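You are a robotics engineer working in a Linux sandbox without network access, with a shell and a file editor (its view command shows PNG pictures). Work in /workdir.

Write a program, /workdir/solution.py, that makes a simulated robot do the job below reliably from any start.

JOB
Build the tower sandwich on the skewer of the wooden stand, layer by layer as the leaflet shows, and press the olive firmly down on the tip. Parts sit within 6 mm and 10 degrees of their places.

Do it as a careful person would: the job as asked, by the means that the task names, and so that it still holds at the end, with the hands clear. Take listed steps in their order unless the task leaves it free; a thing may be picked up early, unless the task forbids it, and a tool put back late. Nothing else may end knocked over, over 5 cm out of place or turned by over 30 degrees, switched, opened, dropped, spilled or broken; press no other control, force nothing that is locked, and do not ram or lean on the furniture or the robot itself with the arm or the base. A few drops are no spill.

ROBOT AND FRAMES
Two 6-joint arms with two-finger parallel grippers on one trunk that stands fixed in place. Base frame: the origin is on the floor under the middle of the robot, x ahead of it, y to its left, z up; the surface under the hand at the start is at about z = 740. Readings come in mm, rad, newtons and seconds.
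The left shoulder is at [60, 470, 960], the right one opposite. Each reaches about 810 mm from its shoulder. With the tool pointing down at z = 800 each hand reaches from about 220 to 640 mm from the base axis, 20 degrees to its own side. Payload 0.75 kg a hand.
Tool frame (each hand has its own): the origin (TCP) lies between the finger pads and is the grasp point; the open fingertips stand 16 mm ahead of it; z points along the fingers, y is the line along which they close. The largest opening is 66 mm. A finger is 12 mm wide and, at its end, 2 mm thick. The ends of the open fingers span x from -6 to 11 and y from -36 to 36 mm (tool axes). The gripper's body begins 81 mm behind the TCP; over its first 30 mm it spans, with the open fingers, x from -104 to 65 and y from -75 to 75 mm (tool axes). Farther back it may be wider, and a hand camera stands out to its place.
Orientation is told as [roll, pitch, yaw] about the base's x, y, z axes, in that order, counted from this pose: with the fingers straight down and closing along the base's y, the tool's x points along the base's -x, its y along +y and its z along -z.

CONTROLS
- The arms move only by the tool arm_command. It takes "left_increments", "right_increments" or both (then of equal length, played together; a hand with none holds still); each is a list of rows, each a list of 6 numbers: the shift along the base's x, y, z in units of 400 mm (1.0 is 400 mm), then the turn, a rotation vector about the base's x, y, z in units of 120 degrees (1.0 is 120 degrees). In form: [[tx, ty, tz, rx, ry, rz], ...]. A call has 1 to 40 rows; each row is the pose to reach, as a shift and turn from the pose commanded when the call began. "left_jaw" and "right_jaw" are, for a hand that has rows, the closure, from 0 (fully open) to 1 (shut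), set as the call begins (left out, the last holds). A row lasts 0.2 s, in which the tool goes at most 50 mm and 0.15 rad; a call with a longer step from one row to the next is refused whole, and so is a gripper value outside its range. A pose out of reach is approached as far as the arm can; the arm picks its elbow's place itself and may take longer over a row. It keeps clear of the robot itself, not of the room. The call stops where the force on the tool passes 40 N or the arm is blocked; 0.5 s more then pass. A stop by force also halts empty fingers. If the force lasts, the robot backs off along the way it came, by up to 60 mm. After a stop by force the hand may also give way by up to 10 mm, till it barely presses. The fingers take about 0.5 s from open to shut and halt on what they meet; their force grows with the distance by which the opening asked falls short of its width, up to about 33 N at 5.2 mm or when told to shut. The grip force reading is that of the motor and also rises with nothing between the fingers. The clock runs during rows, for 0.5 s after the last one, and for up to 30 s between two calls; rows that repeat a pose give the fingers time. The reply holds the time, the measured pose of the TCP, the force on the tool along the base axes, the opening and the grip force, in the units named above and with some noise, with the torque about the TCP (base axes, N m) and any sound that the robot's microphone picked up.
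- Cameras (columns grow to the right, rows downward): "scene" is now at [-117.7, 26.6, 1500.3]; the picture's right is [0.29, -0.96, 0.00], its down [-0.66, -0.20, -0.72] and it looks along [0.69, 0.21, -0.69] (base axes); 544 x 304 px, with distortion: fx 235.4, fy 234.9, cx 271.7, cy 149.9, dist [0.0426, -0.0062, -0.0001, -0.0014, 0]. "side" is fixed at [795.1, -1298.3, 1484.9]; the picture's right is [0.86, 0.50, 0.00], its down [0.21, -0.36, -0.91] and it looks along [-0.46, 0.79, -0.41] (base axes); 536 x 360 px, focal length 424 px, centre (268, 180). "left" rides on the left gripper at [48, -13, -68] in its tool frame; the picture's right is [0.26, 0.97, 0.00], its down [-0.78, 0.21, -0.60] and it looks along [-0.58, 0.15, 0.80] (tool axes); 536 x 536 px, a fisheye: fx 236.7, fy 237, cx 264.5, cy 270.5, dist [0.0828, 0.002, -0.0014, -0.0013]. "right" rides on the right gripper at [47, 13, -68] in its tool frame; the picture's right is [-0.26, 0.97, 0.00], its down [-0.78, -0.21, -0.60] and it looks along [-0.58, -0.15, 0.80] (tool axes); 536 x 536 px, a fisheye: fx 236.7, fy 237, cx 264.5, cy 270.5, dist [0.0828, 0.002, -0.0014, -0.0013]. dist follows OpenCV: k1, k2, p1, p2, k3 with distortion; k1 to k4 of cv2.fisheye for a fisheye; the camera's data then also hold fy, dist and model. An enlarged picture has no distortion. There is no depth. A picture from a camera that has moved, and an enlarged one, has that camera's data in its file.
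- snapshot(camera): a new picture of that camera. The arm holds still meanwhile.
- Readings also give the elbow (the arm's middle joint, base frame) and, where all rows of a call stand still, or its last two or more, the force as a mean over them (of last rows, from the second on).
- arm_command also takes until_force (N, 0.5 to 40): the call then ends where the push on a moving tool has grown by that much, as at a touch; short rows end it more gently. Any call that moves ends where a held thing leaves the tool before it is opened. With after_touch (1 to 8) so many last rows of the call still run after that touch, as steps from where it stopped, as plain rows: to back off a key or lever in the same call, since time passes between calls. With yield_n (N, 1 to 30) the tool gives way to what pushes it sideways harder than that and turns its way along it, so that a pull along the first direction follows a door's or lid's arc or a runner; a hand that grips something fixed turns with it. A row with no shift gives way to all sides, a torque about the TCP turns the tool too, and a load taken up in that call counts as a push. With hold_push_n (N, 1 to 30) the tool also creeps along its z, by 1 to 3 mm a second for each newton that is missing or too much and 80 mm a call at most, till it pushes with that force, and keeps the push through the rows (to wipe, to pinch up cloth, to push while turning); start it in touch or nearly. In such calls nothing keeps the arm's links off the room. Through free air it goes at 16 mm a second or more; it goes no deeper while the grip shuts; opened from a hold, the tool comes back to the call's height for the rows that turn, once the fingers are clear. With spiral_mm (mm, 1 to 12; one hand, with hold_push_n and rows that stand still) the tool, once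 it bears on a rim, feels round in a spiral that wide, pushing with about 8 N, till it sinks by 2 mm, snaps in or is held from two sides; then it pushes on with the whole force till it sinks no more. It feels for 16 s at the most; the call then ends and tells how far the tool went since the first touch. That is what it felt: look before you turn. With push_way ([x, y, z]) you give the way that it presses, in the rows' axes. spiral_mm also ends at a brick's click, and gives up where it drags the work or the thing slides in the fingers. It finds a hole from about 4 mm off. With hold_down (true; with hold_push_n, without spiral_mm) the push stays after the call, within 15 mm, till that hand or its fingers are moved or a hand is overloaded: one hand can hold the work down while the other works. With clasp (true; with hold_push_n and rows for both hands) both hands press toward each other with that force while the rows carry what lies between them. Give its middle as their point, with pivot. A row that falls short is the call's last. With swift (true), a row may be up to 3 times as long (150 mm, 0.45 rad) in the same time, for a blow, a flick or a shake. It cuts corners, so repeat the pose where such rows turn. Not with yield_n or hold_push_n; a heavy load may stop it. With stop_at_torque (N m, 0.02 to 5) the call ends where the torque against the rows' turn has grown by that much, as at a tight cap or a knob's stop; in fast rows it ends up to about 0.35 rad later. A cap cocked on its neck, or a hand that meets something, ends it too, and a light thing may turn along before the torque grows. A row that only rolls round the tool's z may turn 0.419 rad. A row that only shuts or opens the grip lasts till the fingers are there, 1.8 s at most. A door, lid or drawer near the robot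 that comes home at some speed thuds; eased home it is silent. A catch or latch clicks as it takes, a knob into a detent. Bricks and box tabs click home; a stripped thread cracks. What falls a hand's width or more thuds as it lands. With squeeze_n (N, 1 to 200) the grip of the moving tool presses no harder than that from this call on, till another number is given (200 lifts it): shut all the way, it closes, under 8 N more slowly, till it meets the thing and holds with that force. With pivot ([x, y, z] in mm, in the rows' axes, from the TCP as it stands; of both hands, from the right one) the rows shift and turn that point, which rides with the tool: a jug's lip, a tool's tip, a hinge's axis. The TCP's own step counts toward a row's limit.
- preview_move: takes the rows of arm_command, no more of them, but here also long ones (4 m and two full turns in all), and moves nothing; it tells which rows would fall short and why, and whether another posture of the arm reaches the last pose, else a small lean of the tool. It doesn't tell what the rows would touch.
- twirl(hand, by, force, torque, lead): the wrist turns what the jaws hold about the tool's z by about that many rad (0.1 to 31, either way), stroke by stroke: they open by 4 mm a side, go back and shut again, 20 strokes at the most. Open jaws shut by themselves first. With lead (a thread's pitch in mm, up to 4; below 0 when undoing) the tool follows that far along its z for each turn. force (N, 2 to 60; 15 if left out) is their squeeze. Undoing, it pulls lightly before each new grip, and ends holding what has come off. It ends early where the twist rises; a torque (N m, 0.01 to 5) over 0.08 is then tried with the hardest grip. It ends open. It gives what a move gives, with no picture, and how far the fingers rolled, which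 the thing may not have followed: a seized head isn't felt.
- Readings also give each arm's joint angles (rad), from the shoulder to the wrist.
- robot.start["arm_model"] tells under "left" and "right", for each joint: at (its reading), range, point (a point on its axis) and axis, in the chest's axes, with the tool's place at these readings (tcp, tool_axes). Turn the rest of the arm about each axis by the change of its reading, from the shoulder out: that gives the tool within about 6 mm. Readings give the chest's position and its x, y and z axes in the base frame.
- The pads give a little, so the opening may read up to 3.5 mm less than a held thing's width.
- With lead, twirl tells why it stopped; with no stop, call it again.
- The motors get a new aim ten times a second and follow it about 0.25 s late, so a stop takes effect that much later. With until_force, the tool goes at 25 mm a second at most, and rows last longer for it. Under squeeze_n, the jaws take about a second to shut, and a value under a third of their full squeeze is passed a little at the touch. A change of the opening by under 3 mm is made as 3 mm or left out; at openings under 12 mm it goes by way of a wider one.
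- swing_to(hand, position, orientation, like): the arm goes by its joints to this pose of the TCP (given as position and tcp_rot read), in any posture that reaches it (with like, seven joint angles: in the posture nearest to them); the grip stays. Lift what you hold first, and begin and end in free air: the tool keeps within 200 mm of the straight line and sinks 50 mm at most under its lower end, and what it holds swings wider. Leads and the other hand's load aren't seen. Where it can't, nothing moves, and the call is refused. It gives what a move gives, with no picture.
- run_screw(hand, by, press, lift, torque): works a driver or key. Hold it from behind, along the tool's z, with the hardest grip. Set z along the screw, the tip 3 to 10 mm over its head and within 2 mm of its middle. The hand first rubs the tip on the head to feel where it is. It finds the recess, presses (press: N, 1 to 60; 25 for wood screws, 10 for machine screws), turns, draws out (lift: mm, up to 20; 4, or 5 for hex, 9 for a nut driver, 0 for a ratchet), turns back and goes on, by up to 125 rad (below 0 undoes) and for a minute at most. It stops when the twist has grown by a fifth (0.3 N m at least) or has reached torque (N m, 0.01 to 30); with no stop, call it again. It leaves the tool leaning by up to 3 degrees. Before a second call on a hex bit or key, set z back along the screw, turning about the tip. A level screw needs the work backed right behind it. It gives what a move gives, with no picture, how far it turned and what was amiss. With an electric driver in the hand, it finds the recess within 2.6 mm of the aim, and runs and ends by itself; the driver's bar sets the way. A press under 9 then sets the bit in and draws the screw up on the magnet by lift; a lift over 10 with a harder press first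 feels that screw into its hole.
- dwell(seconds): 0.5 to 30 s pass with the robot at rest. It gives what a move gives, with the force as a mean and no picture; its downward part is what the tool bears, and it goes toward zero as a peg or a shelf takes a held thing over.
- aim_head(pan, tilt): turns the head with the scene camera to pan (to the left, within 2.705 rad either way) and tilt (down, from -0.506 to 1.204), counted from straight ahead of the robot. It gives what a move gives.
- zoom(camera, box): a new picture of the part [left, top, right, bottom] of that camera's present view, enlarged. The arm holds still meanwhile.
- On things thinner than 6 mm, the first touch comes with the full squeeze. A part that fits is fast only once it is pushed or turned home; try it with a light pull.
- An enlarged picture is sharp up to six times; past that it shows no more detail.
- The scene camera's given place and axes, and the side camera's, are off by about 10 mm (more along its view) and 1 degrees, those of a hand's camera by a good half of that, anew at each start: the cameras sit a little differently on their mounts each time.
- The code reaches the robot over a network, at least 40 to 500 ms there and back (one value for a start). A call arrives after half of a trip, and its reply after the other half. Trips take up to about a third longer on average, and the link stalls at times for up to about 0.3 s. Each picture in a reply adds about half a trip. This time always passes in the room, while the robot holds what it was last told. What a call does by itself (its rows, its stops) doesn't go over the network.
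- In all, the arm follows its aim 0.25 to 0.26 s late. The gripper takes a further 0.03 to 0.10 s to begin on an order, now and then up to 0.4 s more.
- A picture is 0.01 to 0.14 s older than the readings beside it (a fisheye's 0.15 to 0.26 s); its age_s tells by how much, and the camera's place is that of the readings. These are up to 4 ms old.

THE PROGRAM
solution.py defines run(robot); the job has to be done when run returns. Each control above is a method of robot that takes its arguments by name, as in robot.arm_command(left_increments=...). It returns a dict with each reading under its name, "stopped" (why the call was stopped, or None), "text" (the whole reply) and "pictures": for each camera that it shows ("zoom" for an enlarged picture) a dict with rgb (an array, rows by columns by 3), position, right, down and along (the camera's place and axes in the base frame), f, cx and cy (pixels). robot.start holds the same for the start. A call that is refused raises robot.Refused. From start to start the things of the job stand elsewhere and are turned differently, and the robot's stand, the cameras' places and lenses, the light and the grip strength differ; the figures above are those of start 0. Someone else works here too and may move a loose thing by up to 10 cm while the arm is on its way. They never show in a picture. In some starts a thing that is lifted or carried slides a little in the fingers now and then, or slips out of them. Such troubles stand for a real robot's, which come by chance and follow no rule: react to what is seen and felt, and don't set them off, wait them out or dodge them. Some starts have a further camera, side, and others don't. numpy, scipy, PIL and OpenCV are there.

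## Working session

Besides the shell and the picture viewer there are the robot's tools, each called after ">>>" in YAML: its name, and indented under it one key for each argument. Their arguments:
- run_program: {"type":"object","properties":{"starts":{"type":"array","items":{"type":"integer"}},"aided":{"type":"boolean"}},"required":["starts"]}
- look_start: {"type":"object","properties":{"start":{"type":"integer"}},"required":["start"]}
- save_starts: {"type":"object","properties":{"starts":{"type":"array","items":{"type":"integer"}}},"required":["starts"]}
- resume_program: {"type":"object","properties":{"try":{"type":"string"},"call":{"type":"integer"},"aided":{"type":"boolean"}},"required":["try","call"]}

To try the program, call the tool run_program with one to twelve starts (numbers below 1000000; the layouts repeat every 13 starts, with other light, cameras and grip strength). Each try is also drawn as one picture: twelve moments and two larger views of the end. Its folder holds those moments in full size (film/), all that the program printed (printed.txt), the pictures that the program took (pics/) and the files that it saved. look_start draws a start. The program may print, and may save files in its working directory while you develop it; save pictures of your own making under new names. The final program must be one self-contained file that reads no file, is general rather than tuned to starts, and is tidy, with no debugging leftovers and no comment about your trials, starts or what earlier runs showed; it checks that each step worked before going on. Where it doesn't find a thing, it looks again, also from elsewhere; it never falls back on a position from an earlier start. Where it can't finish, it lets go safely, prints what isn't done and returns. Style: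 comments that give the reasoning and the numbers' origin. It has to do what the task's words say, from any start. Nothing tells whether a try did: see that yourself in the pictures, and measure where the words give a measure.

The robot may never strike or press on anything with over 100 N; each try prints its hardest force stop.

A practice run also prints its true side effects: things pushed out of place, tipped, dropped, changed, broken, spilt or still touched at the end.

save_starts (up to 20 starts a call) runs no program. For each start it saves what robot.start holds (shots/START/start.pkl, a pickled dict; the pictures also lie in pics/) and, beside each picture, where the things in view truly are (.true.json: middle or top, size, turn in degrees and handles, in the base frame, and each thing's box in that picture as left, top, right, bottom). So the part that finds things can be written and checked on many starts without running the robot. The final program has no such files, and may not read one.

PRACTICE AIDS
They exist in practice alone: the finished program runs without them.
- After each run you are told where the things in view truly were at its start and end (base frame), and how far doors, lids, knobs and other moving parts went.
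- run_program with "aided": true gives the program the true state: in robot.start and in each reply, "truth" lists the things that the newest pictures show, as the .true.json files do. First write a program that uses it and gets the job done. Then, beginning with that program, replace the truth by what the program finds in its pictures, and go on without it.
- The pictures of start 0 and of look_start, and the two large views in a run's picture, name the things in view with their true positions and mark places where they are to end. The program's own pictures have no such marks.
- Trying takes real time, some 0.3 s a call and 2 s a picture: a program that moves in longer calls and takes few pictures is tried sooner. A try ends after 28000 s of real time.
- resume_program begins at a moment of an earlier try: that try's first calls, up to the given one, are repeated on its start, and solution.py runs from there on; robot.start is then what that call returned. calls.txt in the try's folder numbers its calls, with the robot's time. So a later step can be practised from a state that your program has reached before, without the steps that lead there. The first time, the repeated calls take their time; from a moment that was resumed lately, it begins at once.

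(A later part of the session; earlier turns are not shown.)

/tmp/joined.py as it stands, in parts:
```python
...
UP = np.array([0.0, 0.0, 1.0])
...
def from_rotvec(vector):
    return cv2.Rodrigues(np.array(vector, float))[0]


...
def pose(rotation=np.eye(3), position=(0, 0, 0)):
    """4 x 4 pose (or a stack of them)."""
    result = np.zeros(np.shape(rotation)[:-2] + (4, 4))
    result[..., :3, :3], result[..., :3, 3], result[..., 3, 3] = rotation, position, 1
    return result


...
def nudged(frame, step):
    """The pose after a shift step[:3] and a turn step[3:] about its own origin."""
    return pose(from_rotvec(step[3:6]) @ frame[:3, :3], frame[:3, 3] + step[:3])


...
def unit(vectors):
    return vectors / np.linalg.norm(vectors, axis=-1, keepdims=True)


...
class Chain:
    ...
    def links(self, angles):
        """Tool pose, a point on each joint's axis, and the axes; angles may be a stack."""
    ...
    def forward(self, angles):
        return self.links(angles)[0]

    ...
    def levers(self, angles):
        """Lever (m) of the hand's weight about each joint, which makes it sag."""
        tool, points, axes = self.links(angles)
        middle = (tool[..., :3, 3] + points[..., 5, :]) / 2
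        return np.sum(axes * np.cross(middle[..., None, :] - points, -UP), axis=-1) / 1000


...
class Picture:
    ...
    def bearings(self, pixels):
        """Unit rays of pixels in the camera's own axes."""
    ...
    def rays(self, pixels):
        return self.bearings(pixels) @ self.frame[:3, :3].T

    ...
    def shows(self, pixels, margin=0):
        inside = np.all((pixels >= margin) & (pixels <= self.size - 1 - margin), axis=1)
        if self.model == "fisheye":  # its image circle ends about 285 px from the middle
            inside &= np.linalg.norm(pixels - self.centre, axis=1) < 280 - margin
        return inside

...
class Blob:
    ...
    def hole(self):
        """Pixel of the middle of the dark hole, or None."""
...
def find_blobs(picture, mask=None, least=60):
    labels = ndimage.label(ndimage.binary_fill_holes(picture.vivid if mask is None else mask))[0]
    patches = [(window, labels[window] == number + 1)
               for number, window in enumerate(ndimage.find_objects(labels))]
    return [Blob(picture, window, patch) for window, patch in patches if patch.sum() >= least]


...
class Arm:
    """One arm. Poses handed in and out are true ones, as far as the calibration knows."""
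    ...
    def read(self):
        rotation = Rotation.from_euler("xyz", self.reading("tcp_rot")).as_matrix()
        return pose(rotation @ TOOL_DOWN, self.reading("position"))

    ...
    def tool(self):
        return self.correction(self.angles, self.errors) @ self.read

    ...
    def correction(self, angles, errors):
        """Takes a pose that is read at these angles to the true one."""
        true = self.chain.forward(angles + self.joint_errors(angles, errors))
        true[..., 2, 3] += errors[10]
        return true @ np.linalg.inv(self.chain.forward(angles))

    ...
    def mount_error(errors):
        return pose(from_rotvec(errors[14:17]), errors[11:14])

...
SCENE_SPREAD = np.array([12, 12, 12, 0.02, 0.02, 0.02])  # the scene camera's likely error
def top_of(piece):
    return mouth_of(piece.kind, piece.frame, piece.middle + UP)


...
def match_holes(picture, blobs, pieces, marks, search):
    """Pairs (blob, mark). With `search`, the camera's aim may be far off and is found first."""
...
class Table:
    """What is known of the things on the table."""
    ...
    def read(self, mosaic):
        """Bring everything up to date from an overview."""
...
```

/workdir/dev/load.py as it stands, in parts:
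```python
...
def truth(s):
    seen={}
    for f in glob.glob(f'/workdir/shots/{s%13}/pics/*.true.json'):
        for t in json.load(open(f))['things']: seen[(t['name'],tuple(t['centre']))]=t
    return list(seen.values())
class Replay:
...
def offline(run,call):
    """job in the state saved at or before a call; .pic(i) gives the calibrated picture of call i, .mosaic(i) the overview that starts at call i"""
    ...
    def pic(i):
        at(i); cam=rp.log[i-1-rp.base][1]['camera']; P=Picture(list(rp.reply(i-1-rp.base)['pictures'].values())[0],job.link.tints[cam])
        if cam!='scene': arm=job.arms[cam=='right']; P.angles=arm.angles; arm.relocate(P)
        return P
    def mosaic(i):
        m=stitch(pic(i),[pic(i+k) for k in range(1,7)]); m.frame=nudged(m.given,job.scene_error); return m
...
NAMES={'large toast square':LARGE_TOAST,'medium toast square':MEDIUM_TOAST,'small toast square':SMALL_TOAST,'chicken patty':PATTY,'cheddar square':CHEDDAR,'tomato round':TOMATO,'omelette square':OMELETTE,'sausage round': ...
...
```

```bash
cd /workdir; cat > dev/cal1.py <<'EOF'
exec(open('/workdir/dev/load.py').read())
out={}
for run in ('018_start130','018_start135','018_start140'):
    job=offline(run,70); T=job.table; s=int(run.split('start')[1]); m=job.mosaic(64); T=Table(); T.read(m)
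    pieces=[p for p in T.pieces if p.blob.hole is not None and p.tilt<0.7]
    marks=np.array([top_of(p) for p in pieces]); tr=truth(s); true=[]
    for p in pieces:
        c=[t for t in tr if NAMES.get(t['name']) is p.kind and np.linalg.norm(np.array(t['centre'])-p.middle)<20]
        true.append(np.array(c[0]['centre'])+UP*(p.kind.height/2-1.2) if c and p.tilt<0.05 else np.full(3,np.nan))
    print(run,np.nanmean(marks-true,0),np.nanstd(marks-true,0))
    views=[]
    for i,(name,kw,r) in enumerate(job.rp.log):
        if name=='snapshot' and kw['camera']!='scene':
            P=job.pic(i+1); arm=job.arms[kw['camera']=='right']
            rows=job.rp.log[i-1][1].get(arm.side+'_increments')
            blobs=[b for b in find_blobs(P,least=110) if b.area<16000 and b.hole is not None and P.shows(b.hole[None],15)[0]]
            pairs=match_holes(P,blobs,pieces,marks,True)
            if len(pairs)>=2: views.append(dict(call=i+1,side=int(kw['camera']=='right'),angles=P.angles,given=P.given,mark=np.array([j for _,j in pairs]),rays=np.array([P.bearings(b.hole)[0] for b,_ in pairs]),rows=rows,read=arm.read))
    out[run]=dict(views=views,marks=marks,true=np.array(true),level=np.array([p.tilt<0.05 for p in pieces]),errors=[a.errors for a in job.arms],scene_given=m.given,scene_rays=m.bearings(np.array([p.blob.hole for p in pieces])),kinds=[p.kind.name for p in pieces])
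    print(len(views),sum(len(v['mark']) for v in views))
pickle.dump(out,open('/workdir/dev/cal.pkl','wb'))
EOF
python3 dev/cal1.py | grep -v 'grown\|table'
```

```text
018_start130 [-6.92 -0.36  0.27] [1.05 0.89 0.25]
111 713
018_start135 [-0.8  -0.67  0.26] [1.21 0.41 0.24]
113 711
018_start140 [4.34 1.92 0.28] [0.56 0.57 0.25]
113 599
```

View /workdir/dev/out/m.png

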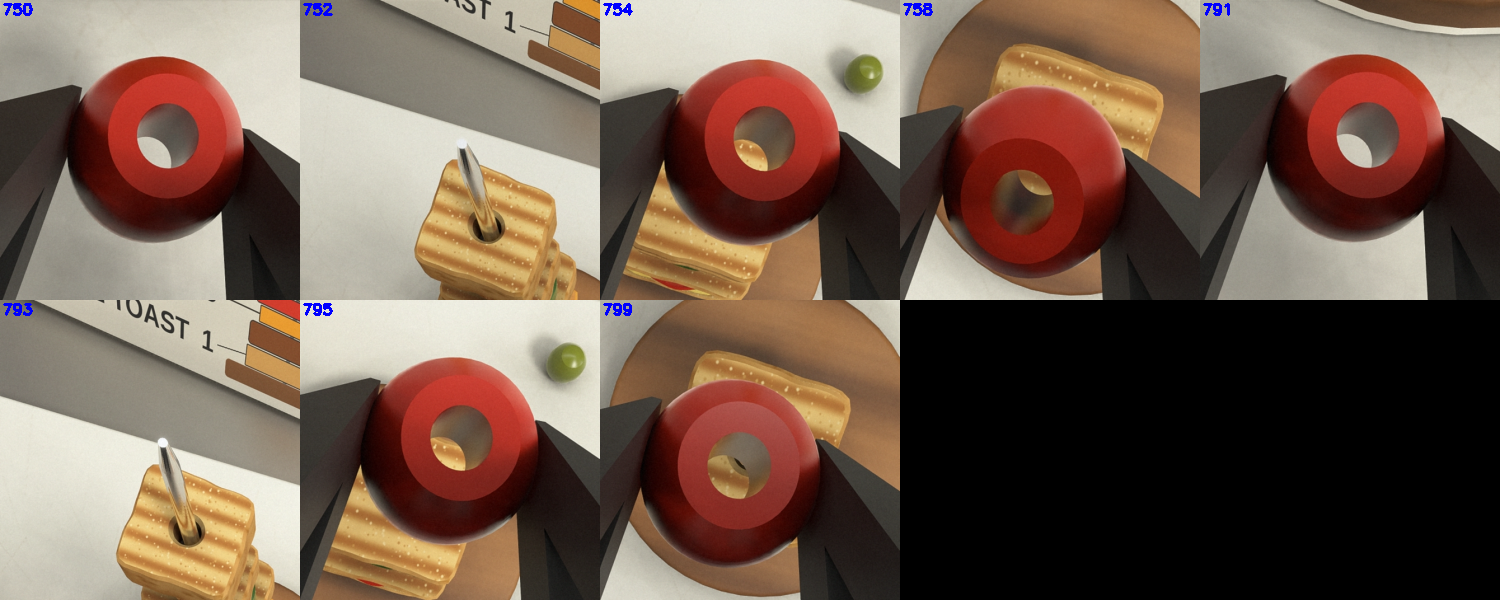

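```bash
cd /workdir; cat > dev/cal2.py <<'EOF'
exec(open('/workdir/dev/load.py').read())
D=pickle.load(open('/workdir/dev/cal.pkl','rb'))
job=offline('018_start130',70); arms=job.arms
def rv(v): return Rotation.from_rotvec(v).as_matrix()
def poses(d):
    """free pose per picture + marks (tied to truth up to a planar shift); returns error twists & covariances"""
    V=d['views']; M0=d['marks']; n=len(V); k=len(M0)
    F0=np.array([arms[v['side']].correction(v['angles'],d['errors'][v['side']])@v['given']@Arm.mount_error(d['errors'][v['side']]) for v in V])
    return F0
def features(arm,A,variant):
    """list of (matrix n x 6, sigma) joint-space regressors"""
    n=len(A); lev=arm.chain.levers(A); tool,pts,axes=arm.chain.links(A); cols=[]
    def col(j,f,s): m=np.zeros((n,6)); m[:,j]=f; cols.append((m,s))
    for j,s in enumerate([.02,.02,.02,.05,.05,.05]): col(j,1,s)
    for j,s in zip((1,2,3,4),(.015,.015,.05,.05)): col(j,lev[:,j],s*(3 if 'S' in variant else 1))
    if 'R' in variant:
        g=-tool[:,2,:3]; col(5,g[:,0],.01); col(5,g[:,1],.01)
    if 'B' in variant:
        for j in (3,4): col(j,np.tanh(lev[:,j]/0.01),.01)
        col(5,np.tanh(tool[:,2,1]/0.05),.01)
    if 'G' in variant:
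        for j in range(6): col(j,A[:,j]-A[:,j].mean(),.01)
    if 'E' in variant:
        for j in range(6): col(j,np.sin(A[:,j])-np.sin(A[:,j]).mean(),.01); col(j,np.cos(A[:,j])-np.cos(A[:,j]).mean(),.01)
    if '2' in variant:
        for j in range(6): col(j,np.sin(2*A[:,j]),.004); col(j,np.cos(2*A[:,j]),.004)
    return np.array([c[0] for c in cols]),np.array([c[1] for c in cols])
def fit(d,variant,use=None,verbose=False):
    k=len(d['marks']); data=[]
    for side in (0,1):
        V=[v for v in d['views'] if v['side']==side]; A=np.array([v['angles'] for v in V])
        X,S=features(arms[side],A,variant)
        extra=[1.5,5,5,5,.012,.012,.012]+[3,3,.004,.004]*('F' in variant)+[2,2,2]*('L' in variant)+[.005,.005,.005]*('K' in variant)
        if 'H' in variant:
            prev=np.vstack([A[:1],A[:-1]]); sg=np.sign(A-prev)
            X=np.concatenate([X,np.array([np.eye(6)[j]*sg[:,j:j+1] for j in range(6)])]); S=np.r_[S,[.004]*6]
        data.append(dict(A=A,X=X,S=np.r_[S,extra],G=np.linalg.inv(arms[side].chain.forward(A))@np.array([v['given'] for v in V]),num=np.concatenate([[i]*len(v['mark']) for i,v in enumerate(V)]),mark=np.concatenate([v['mark'] for v in V]),rays=np.vstack([v['rays'] for v in V])))
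    spread=np.r_[data[0]['S'],data[1]['S'],SCENE_SPREAD,[20,20,8]*k]; n=len(data[0]['S'])
    def frames(side,e):
        a=data[side]; m=len(a['X']); ch=arms[side].chain; r=list(e[m+7:]); L=ch.lengths.copy(); base=pose(position=UP*e[m])
        if 'F' in variant: f,r=r[:4],r[4:]; base=pose(position=ch.shoulder)@pose(from_rotvec([f[2],f[3],0]),[f[0],f[1],e[m]])@pose(position=-ch.shoulder)
        if 'L' in variant: l,r=r[:3],r[3:]; ch.lengths=L+l
        T=base@ch.forward(a['A']+np.tensordot(e[:m],a['X'],1)); ch.lengths=L
        return T@a['G']@pose(from_rotvec(e[m+4:m+7]),e[m+1:m+4]),r
    def misses(x):
        x=x*spread; marks=d['marks']+x[2*n+6:].reshape(-1,3); g=[]
        for side in (0,1):
            a=data[side]; F,r=frames(side,x[side*n:side*n+n]); F=F[a['num']]
            loc=np.einsum('ni,nij->nj',marks[a['mark']]-F[:,:3,3],F[:,:3,:3]); rays=a['rays']
            if 'K' in variant:
                th=np.arccos(rays[:,2]); th2=th*(1+r[0]+r[1]*th**2); rays=np.c_[unit(rays[:,:2])*np.sin(th2)[:,None],np.cos(th2)]
            dist=np.linalg.norm(loc,axis=1,keepdims=True)
            g.append((unit(loc)-rays)/np.hypot(0.001,0.2/dist))
        f=nudged(d['scene_given'],x[2*n:2*n+6])
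        g.append((unit((marks-f[:3,3])@f[:3,:3])-d['scene_rays'])/0.0005)
        return g+[(marks-d['marks'])[d['level'],2:]/0.4]
    x=np.zeros(len(spread))
    for scale in (100,30,12,6,3,2.5):
        trust=[1/(1+np.sum(m**2,1,keepdims=True)/scale**2)*min(1,4/scale) for m in misses(x)]
        if use is not None:
            for side in (0,1): trust[side]*=use(data[side]['num'])[:,None]
        x=least_squares(lambda x:np.concatenate([(m*t).ravel() for m,t in zip(misses(x),trust)]+[x]),x,max_nfev=3).x
    ms=misses(x); e=[np.linalg.norm(m,axis=1) for m in ms[:2]]; marks=d['marks']+(x*spread)[2*n+6:].reshape(-1,3)
    print('%-8s'%variant,' '.join('med %.2f p80 %.2f'%(np.median(v),np.percentile(v,80)) for v in e),'marks',np.nanmean(marks-d['true'],0),np.nanstd(marks-d['true'],0))
    if verbose:
        for side in (0,1): v=(x*spread)[side*n:side*n+n]; print('   ',np.round(np.where(data[side]['S']<1,v*1000,v),1))
    return x*spread,ms,data
if __name__=='__main__':
  for run,d in D.items():
    print(run)
    for v in sys.argv[1:]: fit(d,v.strip('-v'),verbose=v.endswith('v'))
EOF
time python3 dev/cal2.py -v R B G E 2 F L K H
```

```text
018_start130
         med 1.51 p80 16.44 med 1.51 p80 16.82 marks [-6.37 -0.35  0.39] [1.23 0.55 0.49]
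    [-20.3  -0.8   7.6  52.    2.9 -37.8   2.6  -5.1  -8.9 -10.1   0.6   3.    3.   -8.8  -7.3  -3.4  -8. ]
    [-16.5  -5.   -1.2  37.5  46.2  -1.3  -4.7  -5.2  -6.4 -14.    0.2   3.   -0.3   4.4   2.3   3.2   4.3]
R        med 1.50 p80 16.38 med 1.47 p80 16.69 marks [-6.38 -0.36  0.39] [1.23 0.56 0.49]
B        med 1.50 p80 16.49 med 1.49 p80 16.76 marks [-6.39 -0.37  0.38] [1.24 0.56 0.49]
G        med 1.42 p80 16.95 med 1.49 p80 17.00 marks [-6.11 -1.63  0.41] [1.59 0.88 0.5 ]
E        med 1.32 p80 16.57 med 1.39 p80 15.44 marks [-6.07 -1.75  0.4 ] [1.61 0.93 0.49]
2        med 1.33 p80 16.88 med 1.46 p80 15.93 marks [-6.11 -1.44  0.4 ] [1.5  0.8  0.46]
F        med 1.24 p80 16.99 med 1.45 p80 16.41 marks [-6.01 -0.56  0.33] [1.39 0.66 0.24]
L        med 1.46 p80 16.72 med 1.52 p80 16.35 marks [-6.36 -0.13  0.39] [1.11 0.53 0.48]
K        med 1.46 p80 16.29 med 1.53 p80 16.92 marks [-6.36 -0.38  0.39] [1.25 0.56 0.49]
H        med 1.42 p80 16.42 med 1.47 p80 16.68 marks [-6.46 -0.49  0.4 ] [1.3  0.58 0.48]
018_start135
         med 1.06 p80 3.86 med 0.97 p80 3.75 marks [-1.06 -0.43 -0.5 ] [1.09 0.2  1.98]
    [ -4.   -2.5  -7.7  11.5  18.3 -20.9   1.2  -1.2  -2.6  -1.9  -2.4   4.1  -0.1  10.    3.6  -2.4  -8.4]
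    [  5.4  -2.8  10.7 -15.9 -19.8  -5.4   2.1  -3.2 -11.   -4.1   2.3  -1.8  -2.3  -4.1 -12.6   6.5   0.7]
R        med 1.07 p80 3.93 med 0.97 p80 3.63 marks [-1.07 -0.44 -0.5 ] [1.08 0.2  1.97]
B        med 1.09 p80 3.76 med 0.98 p80 3.54 marks [-1.07 -0.44 -0.51] [1.09 0.21 1.98]
G        med 1.06 p80 4.02 med 0.96 p80 3.96 marks [-0.82 -0.5  -0.51] [1.13 0.18 2.02]
E        med 1.01 p80 4.12 med 0.93 p80 4.08 marks [-0.8  -0.43 -0.5 ] [1.19 0.18 2.08]
2        med 1.00 p80 4.19 med 0.95 p80 3.95 marks [-0.92 -0.31 -0.48] [1.09 0.16 1.94]
F        med 0.92 p80 3.67 med 0.88 p80 4.01 marks [-0.34 -0.02 -0.12] [1.27 0.25 1.43]
L        med 1.02 p80 3.75 med 0.92 p80 4.22 marks [-0.56 -0.44 -0.56] [1.23 0.36 2.13]
K        med 1.01 p80 4.10 med 0.94 p80 3.53 marks [-1.08 -0.42 -0.49] [1.03 0.18 1.92]
H        med 1.04 p80 4.24 med 0.92 p80 3.19 marks [-1.04 -0.43 -0.49] [0.97 0.2  1.89]
018_start140
         med 1.38 p80 7.05 med 1.16 p80 4.18 marks [5.53 1.59 0.28] [0.25 0.28 0.7 ]
    [-23.   -5.1  -3.2  74.4 -28.4  -4.7   5.2  -4.6  14.6   2.6   0.1   0.9  -1.5  -8.7  -4.6  -1.4  -7.6]
    [ 11.2 -11.2  -5.7 -18.4 -32.9 -13.3  -1.   -1.5   2.8  -3.4   1.7  -1.8  -2.5  -9.   -6.1   3.1   3.1]
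R        med 1.35 p80 6.94 med 1.15 p80 4.21 marks [5.55 1.6  0.27] [0.25 0.29 0.71]
B        med 1.34 p80 6.96 med 1.16 p80 4.15 marks [5.52 1.59 0.27] [0.26 0.28 0.72]
G        med 1.35 p80 6.99 med 1.15 p80 3.66 marks [5.89 1.59 0.29] [0.22 0.7  0.72]
E        med 1.40 p80 6.87 med 1.13 p80 3.77 marks [5.86 1.67 0.3 ] [0.19 0.73 0.66]
2        med 1.35 p80 7.14 med 1.18 p80 4.19 marks [5.62 1.8  0.29] [0.19 0.37 0.65]
F        med 1.25 p80 6.63 med 1.16 p80 3.58 marks [6.1  1.94 0.34] [0.16 0.1  0.24]
L        med 1.33 p80 7.15 med 1.13 p80 3.97 marks [6.22 1.98 0.29] [0.14 0.41 0.76]
K        med 1.38 p80 7.12 med 1.17 p80 4.14 marks [5.51 1.62 0.27] [0.23 0.27 0.65]
H        med 1.36 p80 6.89 med 1.08 p80 4.05 marks [5.52 1.59 0.29] [0.24 0.32 0.69]
real	0m25.659s
user	0m50.547s
sys	0m0.152s
```

```bash
cd /workdir && wc -l dev/parts/* && ls dev runs
```

```text
   47 dev/parts/p0_head.py
  130 dev/parts/p1_geom.py
  142 dev/parts/p2_picture.py
  280 dev/parts/p3_shapes.py
  308 dev/parts/p4_arm.py
  117 dev/parts/p5_calib.py
  180 dev/parts/p6_table.py
   78 dev/parts/p7_grips.py
  125 dev/parts/p8_scene.py
  445 dev/parts/p9_job.py
 1852 total
dev:
brief.sh
build.sh
cal.pkl
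cal1.py
cal2.py
cam.py
col.py
e1.py
e10.py
e11.py
e12.py
e2.py
e3.py
e4.py
e5.py
e6.py
e7.py
e8.py
e9.py
fitm.py
klib.py
load.py
locs.py
mont.py
mounts.py
out
parts
parts_c3
pics.py
pnp.py
rec.py
shots.py
sub.py
t1.py
t10.py
t11.py
t12.py
t13.py
t14.py
t15.py
t16.py
t17.py
t18.py
t19.py
t2.py
t20.py
t3.py
t4.py
t5.py
t6.py
t7.py
t8.py
t9.py
truth.py

runs:
002_start0
003_start0
004_start0
005_start10
005_start5
006_start3
007_start3
008_start3
009_start3
010_start3
011_start3
012_start3
013_start3
014_start3
015_start3
016_start3
017_start130
017_start135
017_start140
018_start130
018_start135
018_start140
```

```bash
cd /workdir && cat dev/parts/p0_head.py dev/parts/p1_geom.py dev/parts/p2_picture.py
```

```text
"""Build the tower sandwich on the skewer. Lengths are in mm, angles in rad."""

from collections import Counter, namedtuple
from functools import cache, cached_property

import cv2
import numpy as np
from scipy import ndimage
from scipy.optimize import least_squares, linear_sum_assignment
from scipy.spatial.transform import Rotation

TABLE_Z = 740.0  # given with the job
BOARD_Z = TABLE_Z + 12  # the cutting board is 12 mm thick
WORK_X, WORK_Y = (180, 880), (-540, 760)  # the part of the table that the hands can reach

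# Sizes and colours of the things, measured in the cameras' pictures. A thing is a square with
# rounded corners (round where corner = width / 2) whose upper and lower edges are rounded off
# by `bevel` = (across, along its hole). Colour is hue in degrees, saturation, and brightness
# relative to the board.
Kind = namedtuple("Kind", "name width height corner bevel colour")
LARGE_TOAST = Kind("large toast", 54.3, 12, 6.5, (1.2, 1), (33.5, 0.57, 0.83))
MEDIUM_TOAST = Kind("medium toast", 44.6, 12, 5.5, (1.2, 1), (33.5, 0.57, 0.83))
SMALL_TOAST = Kind("small toast", 33.8, 12, 4, (1.2, 1), (33.5, 0.57, 0.83))
PATTY = Kind("chicken patty", 53.5, 13, 26.75, (6, 2.5), (25, 0.64, 0.66))
CHEDDAR = Kind("cheddar", 44, 9, 3, (0.7, 0.5), (34.5, 0.76, 1.08))
TOMATO = Kind("tomato", 49.5, 9, 24.75, (1, 1), (8.5, 0.74, 0.96))
OMELETTE = Kind("omelette", 48.5, 11, 8, (2, 2), (49, 0.52, 1.06))
SAUSAGE = Kind("sausage", 41.6, 10, 20.8, (1, 1), (10, 0.37, 1.0))
CUCUMBER = Kind("cucumber", 36.6, 9, 18.3, (1, 0.7), (82, 0.25, 1.0))
FRANKFURTER = Kind("frankfurter", 24, 16, 12, (1, 1), (14.5, 0.61, 0.66))
CHERRY = Kind("cherry tomato", 26, 22, 13, (5, 11), (4, 0.8, 0.75))
OLIVE = Kind("olive", 19.3, 27, 9.65, (3.7, 13.5), (67, 0.59, 0.51))
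PLATE = Kind("stand", 150, 16, 75, (3, 2), (26.5, 0.53, 0.62))  # the stand's wooden disc
PLATE_TOP = BOARD_Z + 20
TIP_Z = BOARD_Z + 245

# The leaflet's layers, from the bottom up.
RECIPE = [LARGE_TOAST, PATTY, CHEDDAR, TOMATO, LARGE_TOAST, OMELETTE, SAUSAGE, TOMATO,
          MEDIUM_TOAST, CHEDDAR, SAUSAGE, CUCUMBER, MEDIUM_TOAST, CUCUMBER, SMALL_TOAST,
          FRANKFURTER, SMALL_TOAST, CHERRY, OLIVE]
# The height of each layer's underside. The olive's blind hole takes the tip's last 12.5 mm.
UNDERSIDES = np.cumsum([PLATE_TOP] + [kind.height for kind in RECIPE[:-1]], dtype=float)
UNDERSIDES[-1] = TIP_Z - 12.5


class Trouble(Exception):
    """A step that did not work."""


# ---------------------------------------------------------------- geometry

UP = np.array([0.0, 0.0, 1.0])
TOOL_DOWN = np.diag([-1.0, 1.0, -1.0])  # the tool's axes at roll = pitch = yaw = 0


def turn(axis, angle):
    """Rotation matrix (or a stack of them) about coordinate axis 0, 1 or 2."""
    angle = np.asarray(angle, float)
    i, j = (axis + 1) % 3, (axis + 2) % 3
    matrix = np.zeros(angle.shape + (3, 3))
    matrix[..., axis, axis] = 1
    matrix[..., i, i] = matrix[..., j, j] = np.cos(angle)
    matrix[..., j, i] = np.sin(angle)
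    matrix[..., i, j] = -np.sin(angle)
    return matrix


def from_rotvec(vector):
    return cv2.Rodrigues(np.array(vector, float))[0]


def to_rotvec(matrix):
    return Rotation.from_matrix(matrix).as_rotvec()


def pose(rotation=np.eye(3), position=(0, 0, 0)):
    """4 x 4 pose (or a stack of them)."""
    result = np.zeros(np.shape(rotation)[:-2] + (4, 4))
    result[..., :3, :3], result[..., :3, 3], result[..., 3, 3] = rotation, position, 1
    return result


def shifted(frame, shift):
    return pose(frame[:3, :3], frame[:3, 3] + shift)


def nudged(frame, step):
    """The pose after a shift step[:3] and a turn step[3:] about its own origin."""
    return pose(from_rotvec(step[3:6]) @ frame[:3, :3], frame[:3, 3] + step[:3])


def gap(start, end):
    """The step for nudged() that leads from one pose to another."""
    return np.r_[end[:3, 3] - start[:3, 3], to_rotvec(end[:3, :3] @ start[:3, :3].T)]


def place(frame, points):
    """Points given in a frame (or a stack of frames), in the frame's parent."""
    return points @ np.swapaxes(frame[..., :3, :3], -1, -2) + frame[..., None, :3, 3]


def unit(vectors):
    return vectors / np.linalg.norm(vectors, axis=-1, keepdims=True)


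def angle_between(a, b):
    return np.arccos(np.clip(np.sum(unit(a) * unit(b), axis=-1), -1, 1))


def leaning(yaw, lean):
    """Tool axes with the fingers leaning from straight down toward the heading yaw."""
    return turn(2, yaw) @ turn(1, -lean) @ TOOL_DOWN


class Chain:
    """One arm's kinematics, with sizes and ranges taken from robot.start["arm_model"].

    Its own six angles: heading, upper arm's rise, elbow's bend, forearm's roll,
    wrist's bend, hand's roll. The last three axes meet, so the inverse is closed.
    """

    AXES = (2, 1, 1, 0, 1, 0)
    SENSE = np.array([1, -1, 1, 1, 1, 1])
    READINGS = [0, 1, 3, 4, 5, 6]  # the third of the seven readings is a fixed joint
    LINK_TO_TOOL = np.array([[0.0, 0, 1], [0, 1, 0], [-1, 0, 0]])

    def __init__(self, model, chest):
        points = np.array(model["point"])[[1, 3, 5]] + chest
        tcp = np.array(model["tcp"]) + chest
        self.shoulder = points[0]
        self.lengths = np.linalg.norm(np.diff(np.vstack([points, tcp]), axis=0), axis=1)
        at = np.array(model["at"])[self.READINGS]
        angles = self.inverse(pose(np.array(model["tool_axes"]).T, tcp))
        given_axes = np.array(model["axis"])[self.READINGS]
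        self.sign = np.sign(np.sum(self.links(angles)[2] * given_axes, axis=1))
        self.zero = angles - self.sign * at
        ranges = np.array(model["range"])[self.READINGS]
        self.low, self.high = np.sort(self.zero + self.sign * ranges.T, axis=0)

    def from_readings(self, readings):
        return self.zero + self.sign * np.array(readings)[self.READINGS]

    def links(self, angles):
        """Tool pose, a point on each joint's axis, and the axes; angles may be a stack."""
        rotation, point, points, axes = np.eye(3), self.shoulder, [], []
        reach = (0, self.lengths[0], self.lengths[1], 0, 0, self.lengths[2])
        for joint, axis in enumerate(self.AXES):
            rotation = rotation @ turn(axis, self.SENSE[joint] * angles[..., joint])
            axes.append(self.SENSE[joint] * rotation[..., axis])
            points.append(np.broadcast_to(point, axes[-1].shape))
            point = point + reach[joint] * rotation[..., 0]
        return pose(rotation @ self.LINK_TO_TOOL, point), np.stack(points, -2), np.stack(axes, -2)

    def forward(self, angles):
        return self.links(angles)[0]

    def inverse(self, tool):
        """Elbow-up angles with the wrist bent downward; NaN where out of reach."""
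        upper, fore, hand = self.lengths
        wrist = tool[..., :3, 3] - hand * tool[..., :3, 2] - self.shoulder
        span = np.linalg.norm(wrist, axis=-1)
        cosine = (span ** 2 - upper ** 2 - fore ** 2) / (2 * upper * fore)
        bend = np.arccos(np.where(np.abs(cosine) <= 1, cosine, np.nan))
        heading = np.arctan2(wrist[..., 1], wrist[..., 0])
        rise = (np.arcsin(wrist[..., 2] / span)
                + np.arctan2(fore * np.sin(bend), upper + fore * np.cos(bend)))
        forearm = turn(2, heading) @ turn(1, bend - rise)
        rest = np.swapaxes(forearm, -1, -2) @ tool[..., :3, :3] @ self.LINK_TO_TOOL.T
        return np.stack([heading, rise, bend, np.arctan2(rest[..., 1, 0], -rest[..., 2, 0]),
                         np.arccos(np.clip(rest[..., 0, 0], -1, 1)),
                         np.arctan2(rest[..., 0, 1], rest[..., 0, 2])], axis=-1)

    def levers(self, angles):
        """Lever (m) of the hand's weight about each joint, which makes it sag."""
        tool, points, axes = self.links(angles)
        middle = (tool[..., :3, 3] + points[..., 5, :]) / 2
        return np.sum(axes * np.cross(middle[..., None, :] - points, -UP), axis=-1) / 1000


# ---------------------------------------------------------------- pictures

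def tint_of(rgb):
    """A camera's colour cast: board, table and walls are all grey or white."""
    pixels = rgb.reshape(-1, 3).astype(float)
    pixels = pixels[(pixels.min(axis=1) > 80) & (pixels.max(axis=1) < 245)]
    tint = np.median(pixels / pixels.mean(axis=1, keepdims=True), axis=0)
    return tint.astype(np.float32)


class Picture:
    """A picture without colour cast, with its lens and the camera's pose."""

    def __init__(self, data, tint):
        rgb = data["rgb"].astype(np.float32)
        # Burnt-out white has lost the cast, so it must not be corrected.
        burnt = np.clip((rgb.max(axis=2, keepdims=True) - 245) / 10, 0, 1)
        burnt *= np.clip((rgb.min(axis=2, keepdims=True) - 200) / 20, 0, 1)
        self.rgb = rgb / tint * (1 - burnt) + burnt * rgb.mean(axis=2, keepdims=True)
        u, _, vt = np.linalg.svd(np.array([data["right"], data["down"], data["along"]]).T)
        self.given = pose(u @ vt, data["position"])  # as the robot believes it
        self.frame = self.given  # as calibrated
        self.focal = np.array([data["f"], data.get("fy", data["f"])])
        self.centre = np.array([data["cx"], data["cy"]])
        self.model = data.get("model")
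        self.dist = np.array(data.get("dist", []), float)
        self.size = np.array(self.rgb.shape[1::-1])

    def lens(self, local):
        """Pixels of points in the camera's own axes."""
        if self.model == "fisheye":
            radius = np.hypot(local[:, 0], local[:, 1]) + 1e-9
            theta = np.arctan2(radius, local[:, 2])
            bent = theta * np.polyval(np.r_[self.dist[::-1], 1], theta ** 2)
            flat = local[:, :2] * (bent / radius)[:, None]
        else:
            flat = local[:, :2] / np.maximum(local[:, 2:], 1e-3)
            if self.model == "radial":
                flat = cv2.projectPoints(np.c_[flat, np.ones(len(flat))], np.zeros(3),
                                         np.zeros(3), np.eye(3), self.dist)[0][:, 0]
        return flat * self.focal + self.centre

    def project(self, points):
        return self.lens((np.atleast_2d(points) - self.frame[:3, 3]) @ self.frame[:3, :3])

    def bearings(self, pixels):
        """Unit rays of pixels in the camera's own axes."""
        flat = (np.atleast_2d(pixels) - self.centre) / self.focal
        if self.model == "fisheye":
            theta = bent = np.linalg.norm(flat, axis=1) + 1e-9
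            for _ in range(12):
                theta = bent / np.polyval(np.r_[self.dist[::-1], 1], theta ** 2)
            return np.c_[flat * (np.sin(theta) / bent)[:, None], np.cos(theta)]
        if self.model == "radial":
            flat = cv2.undistortPoints(flat[:, None], np.eye(3), self.dist)[:, 0]
        return unit(np.c_[flat, np.ones(len(flat))])

    def rays(self, pixels):
        return self.bearings(pixels) @ self.frame[:3, :3].T

    def on_level(self, pixels, height):
        """Where the pixels' rays meet a level plane."""
        rays, eye = self.rays(pixels), self.frame[:3, 3]
        return eye + rays * ((height - eye[2]) / np.minimum(rays[:, 2:], -1e-6))

    def shows(self, pixels, margin=0):
        inside = np.all((pixels >= margin) & (pixels <= self.size - 1 - margin), axis=1)
        if self.model == "fisheye":  # its image circle ends about 285 px from the middle
            inside &= np.linalg.norm(pixels - self.centre, axis=1) < 280 - margin
        return inside

    def sample(self, pixels, image=None):
        """Interpolated values at an array of pixels whose last axis is (column, row)."""
        grid = np.asarray(pixels, np.float32)
        grid = grid if grid.ndim == 3 else grid[None]
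        values = cv2.remap(self.rgb if image is None else image, grid[..., 0], grid[..., 1],
                           cv2.INTER_LINEAR, borderMode=cv2.BORDER_REPLICATE)
        return values if np.ndim(pixels) == 3 else values[0]

    @cached_property
    def smooth(self):
        return cv2.GaussianBlur(self.rgb, (0, 0), 0.8)

    @cached_property
    def tinge(self):
        """How coloured each pixel is: over 1 for food and wood, next to 0 for board, steel,
        shadows and the robot.

        Blurred reflections in the steel reach a saturation of 0.2 and the palest warm food has
        0.3. Cucumber is paler still, but nothing else on the table is green.
        """
        red, green, blue = np.moveaxis(self.smooth, 2, 0)
        top = np.maximum(red, green) + 40  # damps the grain of dark parts
        return np.maximum((red - np.minimum(green, blue)) / 0.235,
                          (green - (red + blue) / 2) / 0.07) / top

    @cached_property
    def vivid(self):
        return ndimage.binary_opening(self.tinge > 1, np.ones((3, 3)))

    @cached_property
    def white(self):
        """Brightness of the board, the brightest large thing in view."""
        return np.percentile(self.rgb.mean(axis=2), 90)

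    def changes(self, earlier):
        """Mask of what has changed since a picture of the same view. The two most alike
        neighbours in the tower differ by a quarter in brightness or in one colour."""
        ratio = np.log((self.smooth + 20) / (earlier.smooth + 20))
        ratio -= np.median(ratio[::4, ::4], axis=(0, 1))  # the exposure isn't steady
        return np.abs(ratio).max(axis=2) > 0.12


def stitch(wide, tiles):
    """One sharp picture of the table, from the scene camera's place but looking straight down.

    At the table one pixel is one millimetre. The tiles' exposure is matched to the wide view.
    """
    eye = wide.given[:3, 3]
    size = (WORK_Y[1] - WORK_Y[0], WORK_X[1] - WORK_X[0])
    mosaic = Picture({"rgb": np.zeros((size[1], size[0], 3)), "position": eye,
                      "right": [0, -1, 0], "down": [-1, 0, 0], "along": [0, 0, -1],
                      "f": eye[2] - BOARD_Z, "cx": WORK_Y[1] - eye[1], "cy": WORK_X[1] - eye[0]},
                     np.ones(3, np.float32))
    columns, rows = np.meshgrid(np.arange(size[0]), np.arange(size[1]))
    rays = mosaic.rays(np.c_[columns.ravel(), rows.ravel()])
    coarse = wide.lens(rays.reshape(*rows.shape, 3)[::10, ::10].reshape(-1, 3) @ wide.given[:3, :3])
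    total, weights = np.zeros_like(mosaic.rgb), np.zeros(rows.shape, np.float32)
    for tile in tiles:
        pixels = tile.lens(rays @ tile.given[:3, :3]).reshape(*rows.shape, 2)
        weight = np.clip(np.minimum(pixels, tile.size - 1 - pixels).min(axis=2) - 1, 0, 40)
        warped = tile.sample(pixels)
        shared = weight[::10, ::10].ravel() > 0
        if shared.any():
            level = wide.sample(coarse[shared]).sum(axis=1) + 1
            gain = np.median(level / (warped[::10, ::10].reshape(-1, 3)[shared].sum(axis=1) + 1))
            total += warped * (gain * weight[..., None])
            weights += weight
    mosaic.rgb = (total / np.maximum(weights, 1e-3)[..., None]).astype(np.float32)
    return mosaic
```

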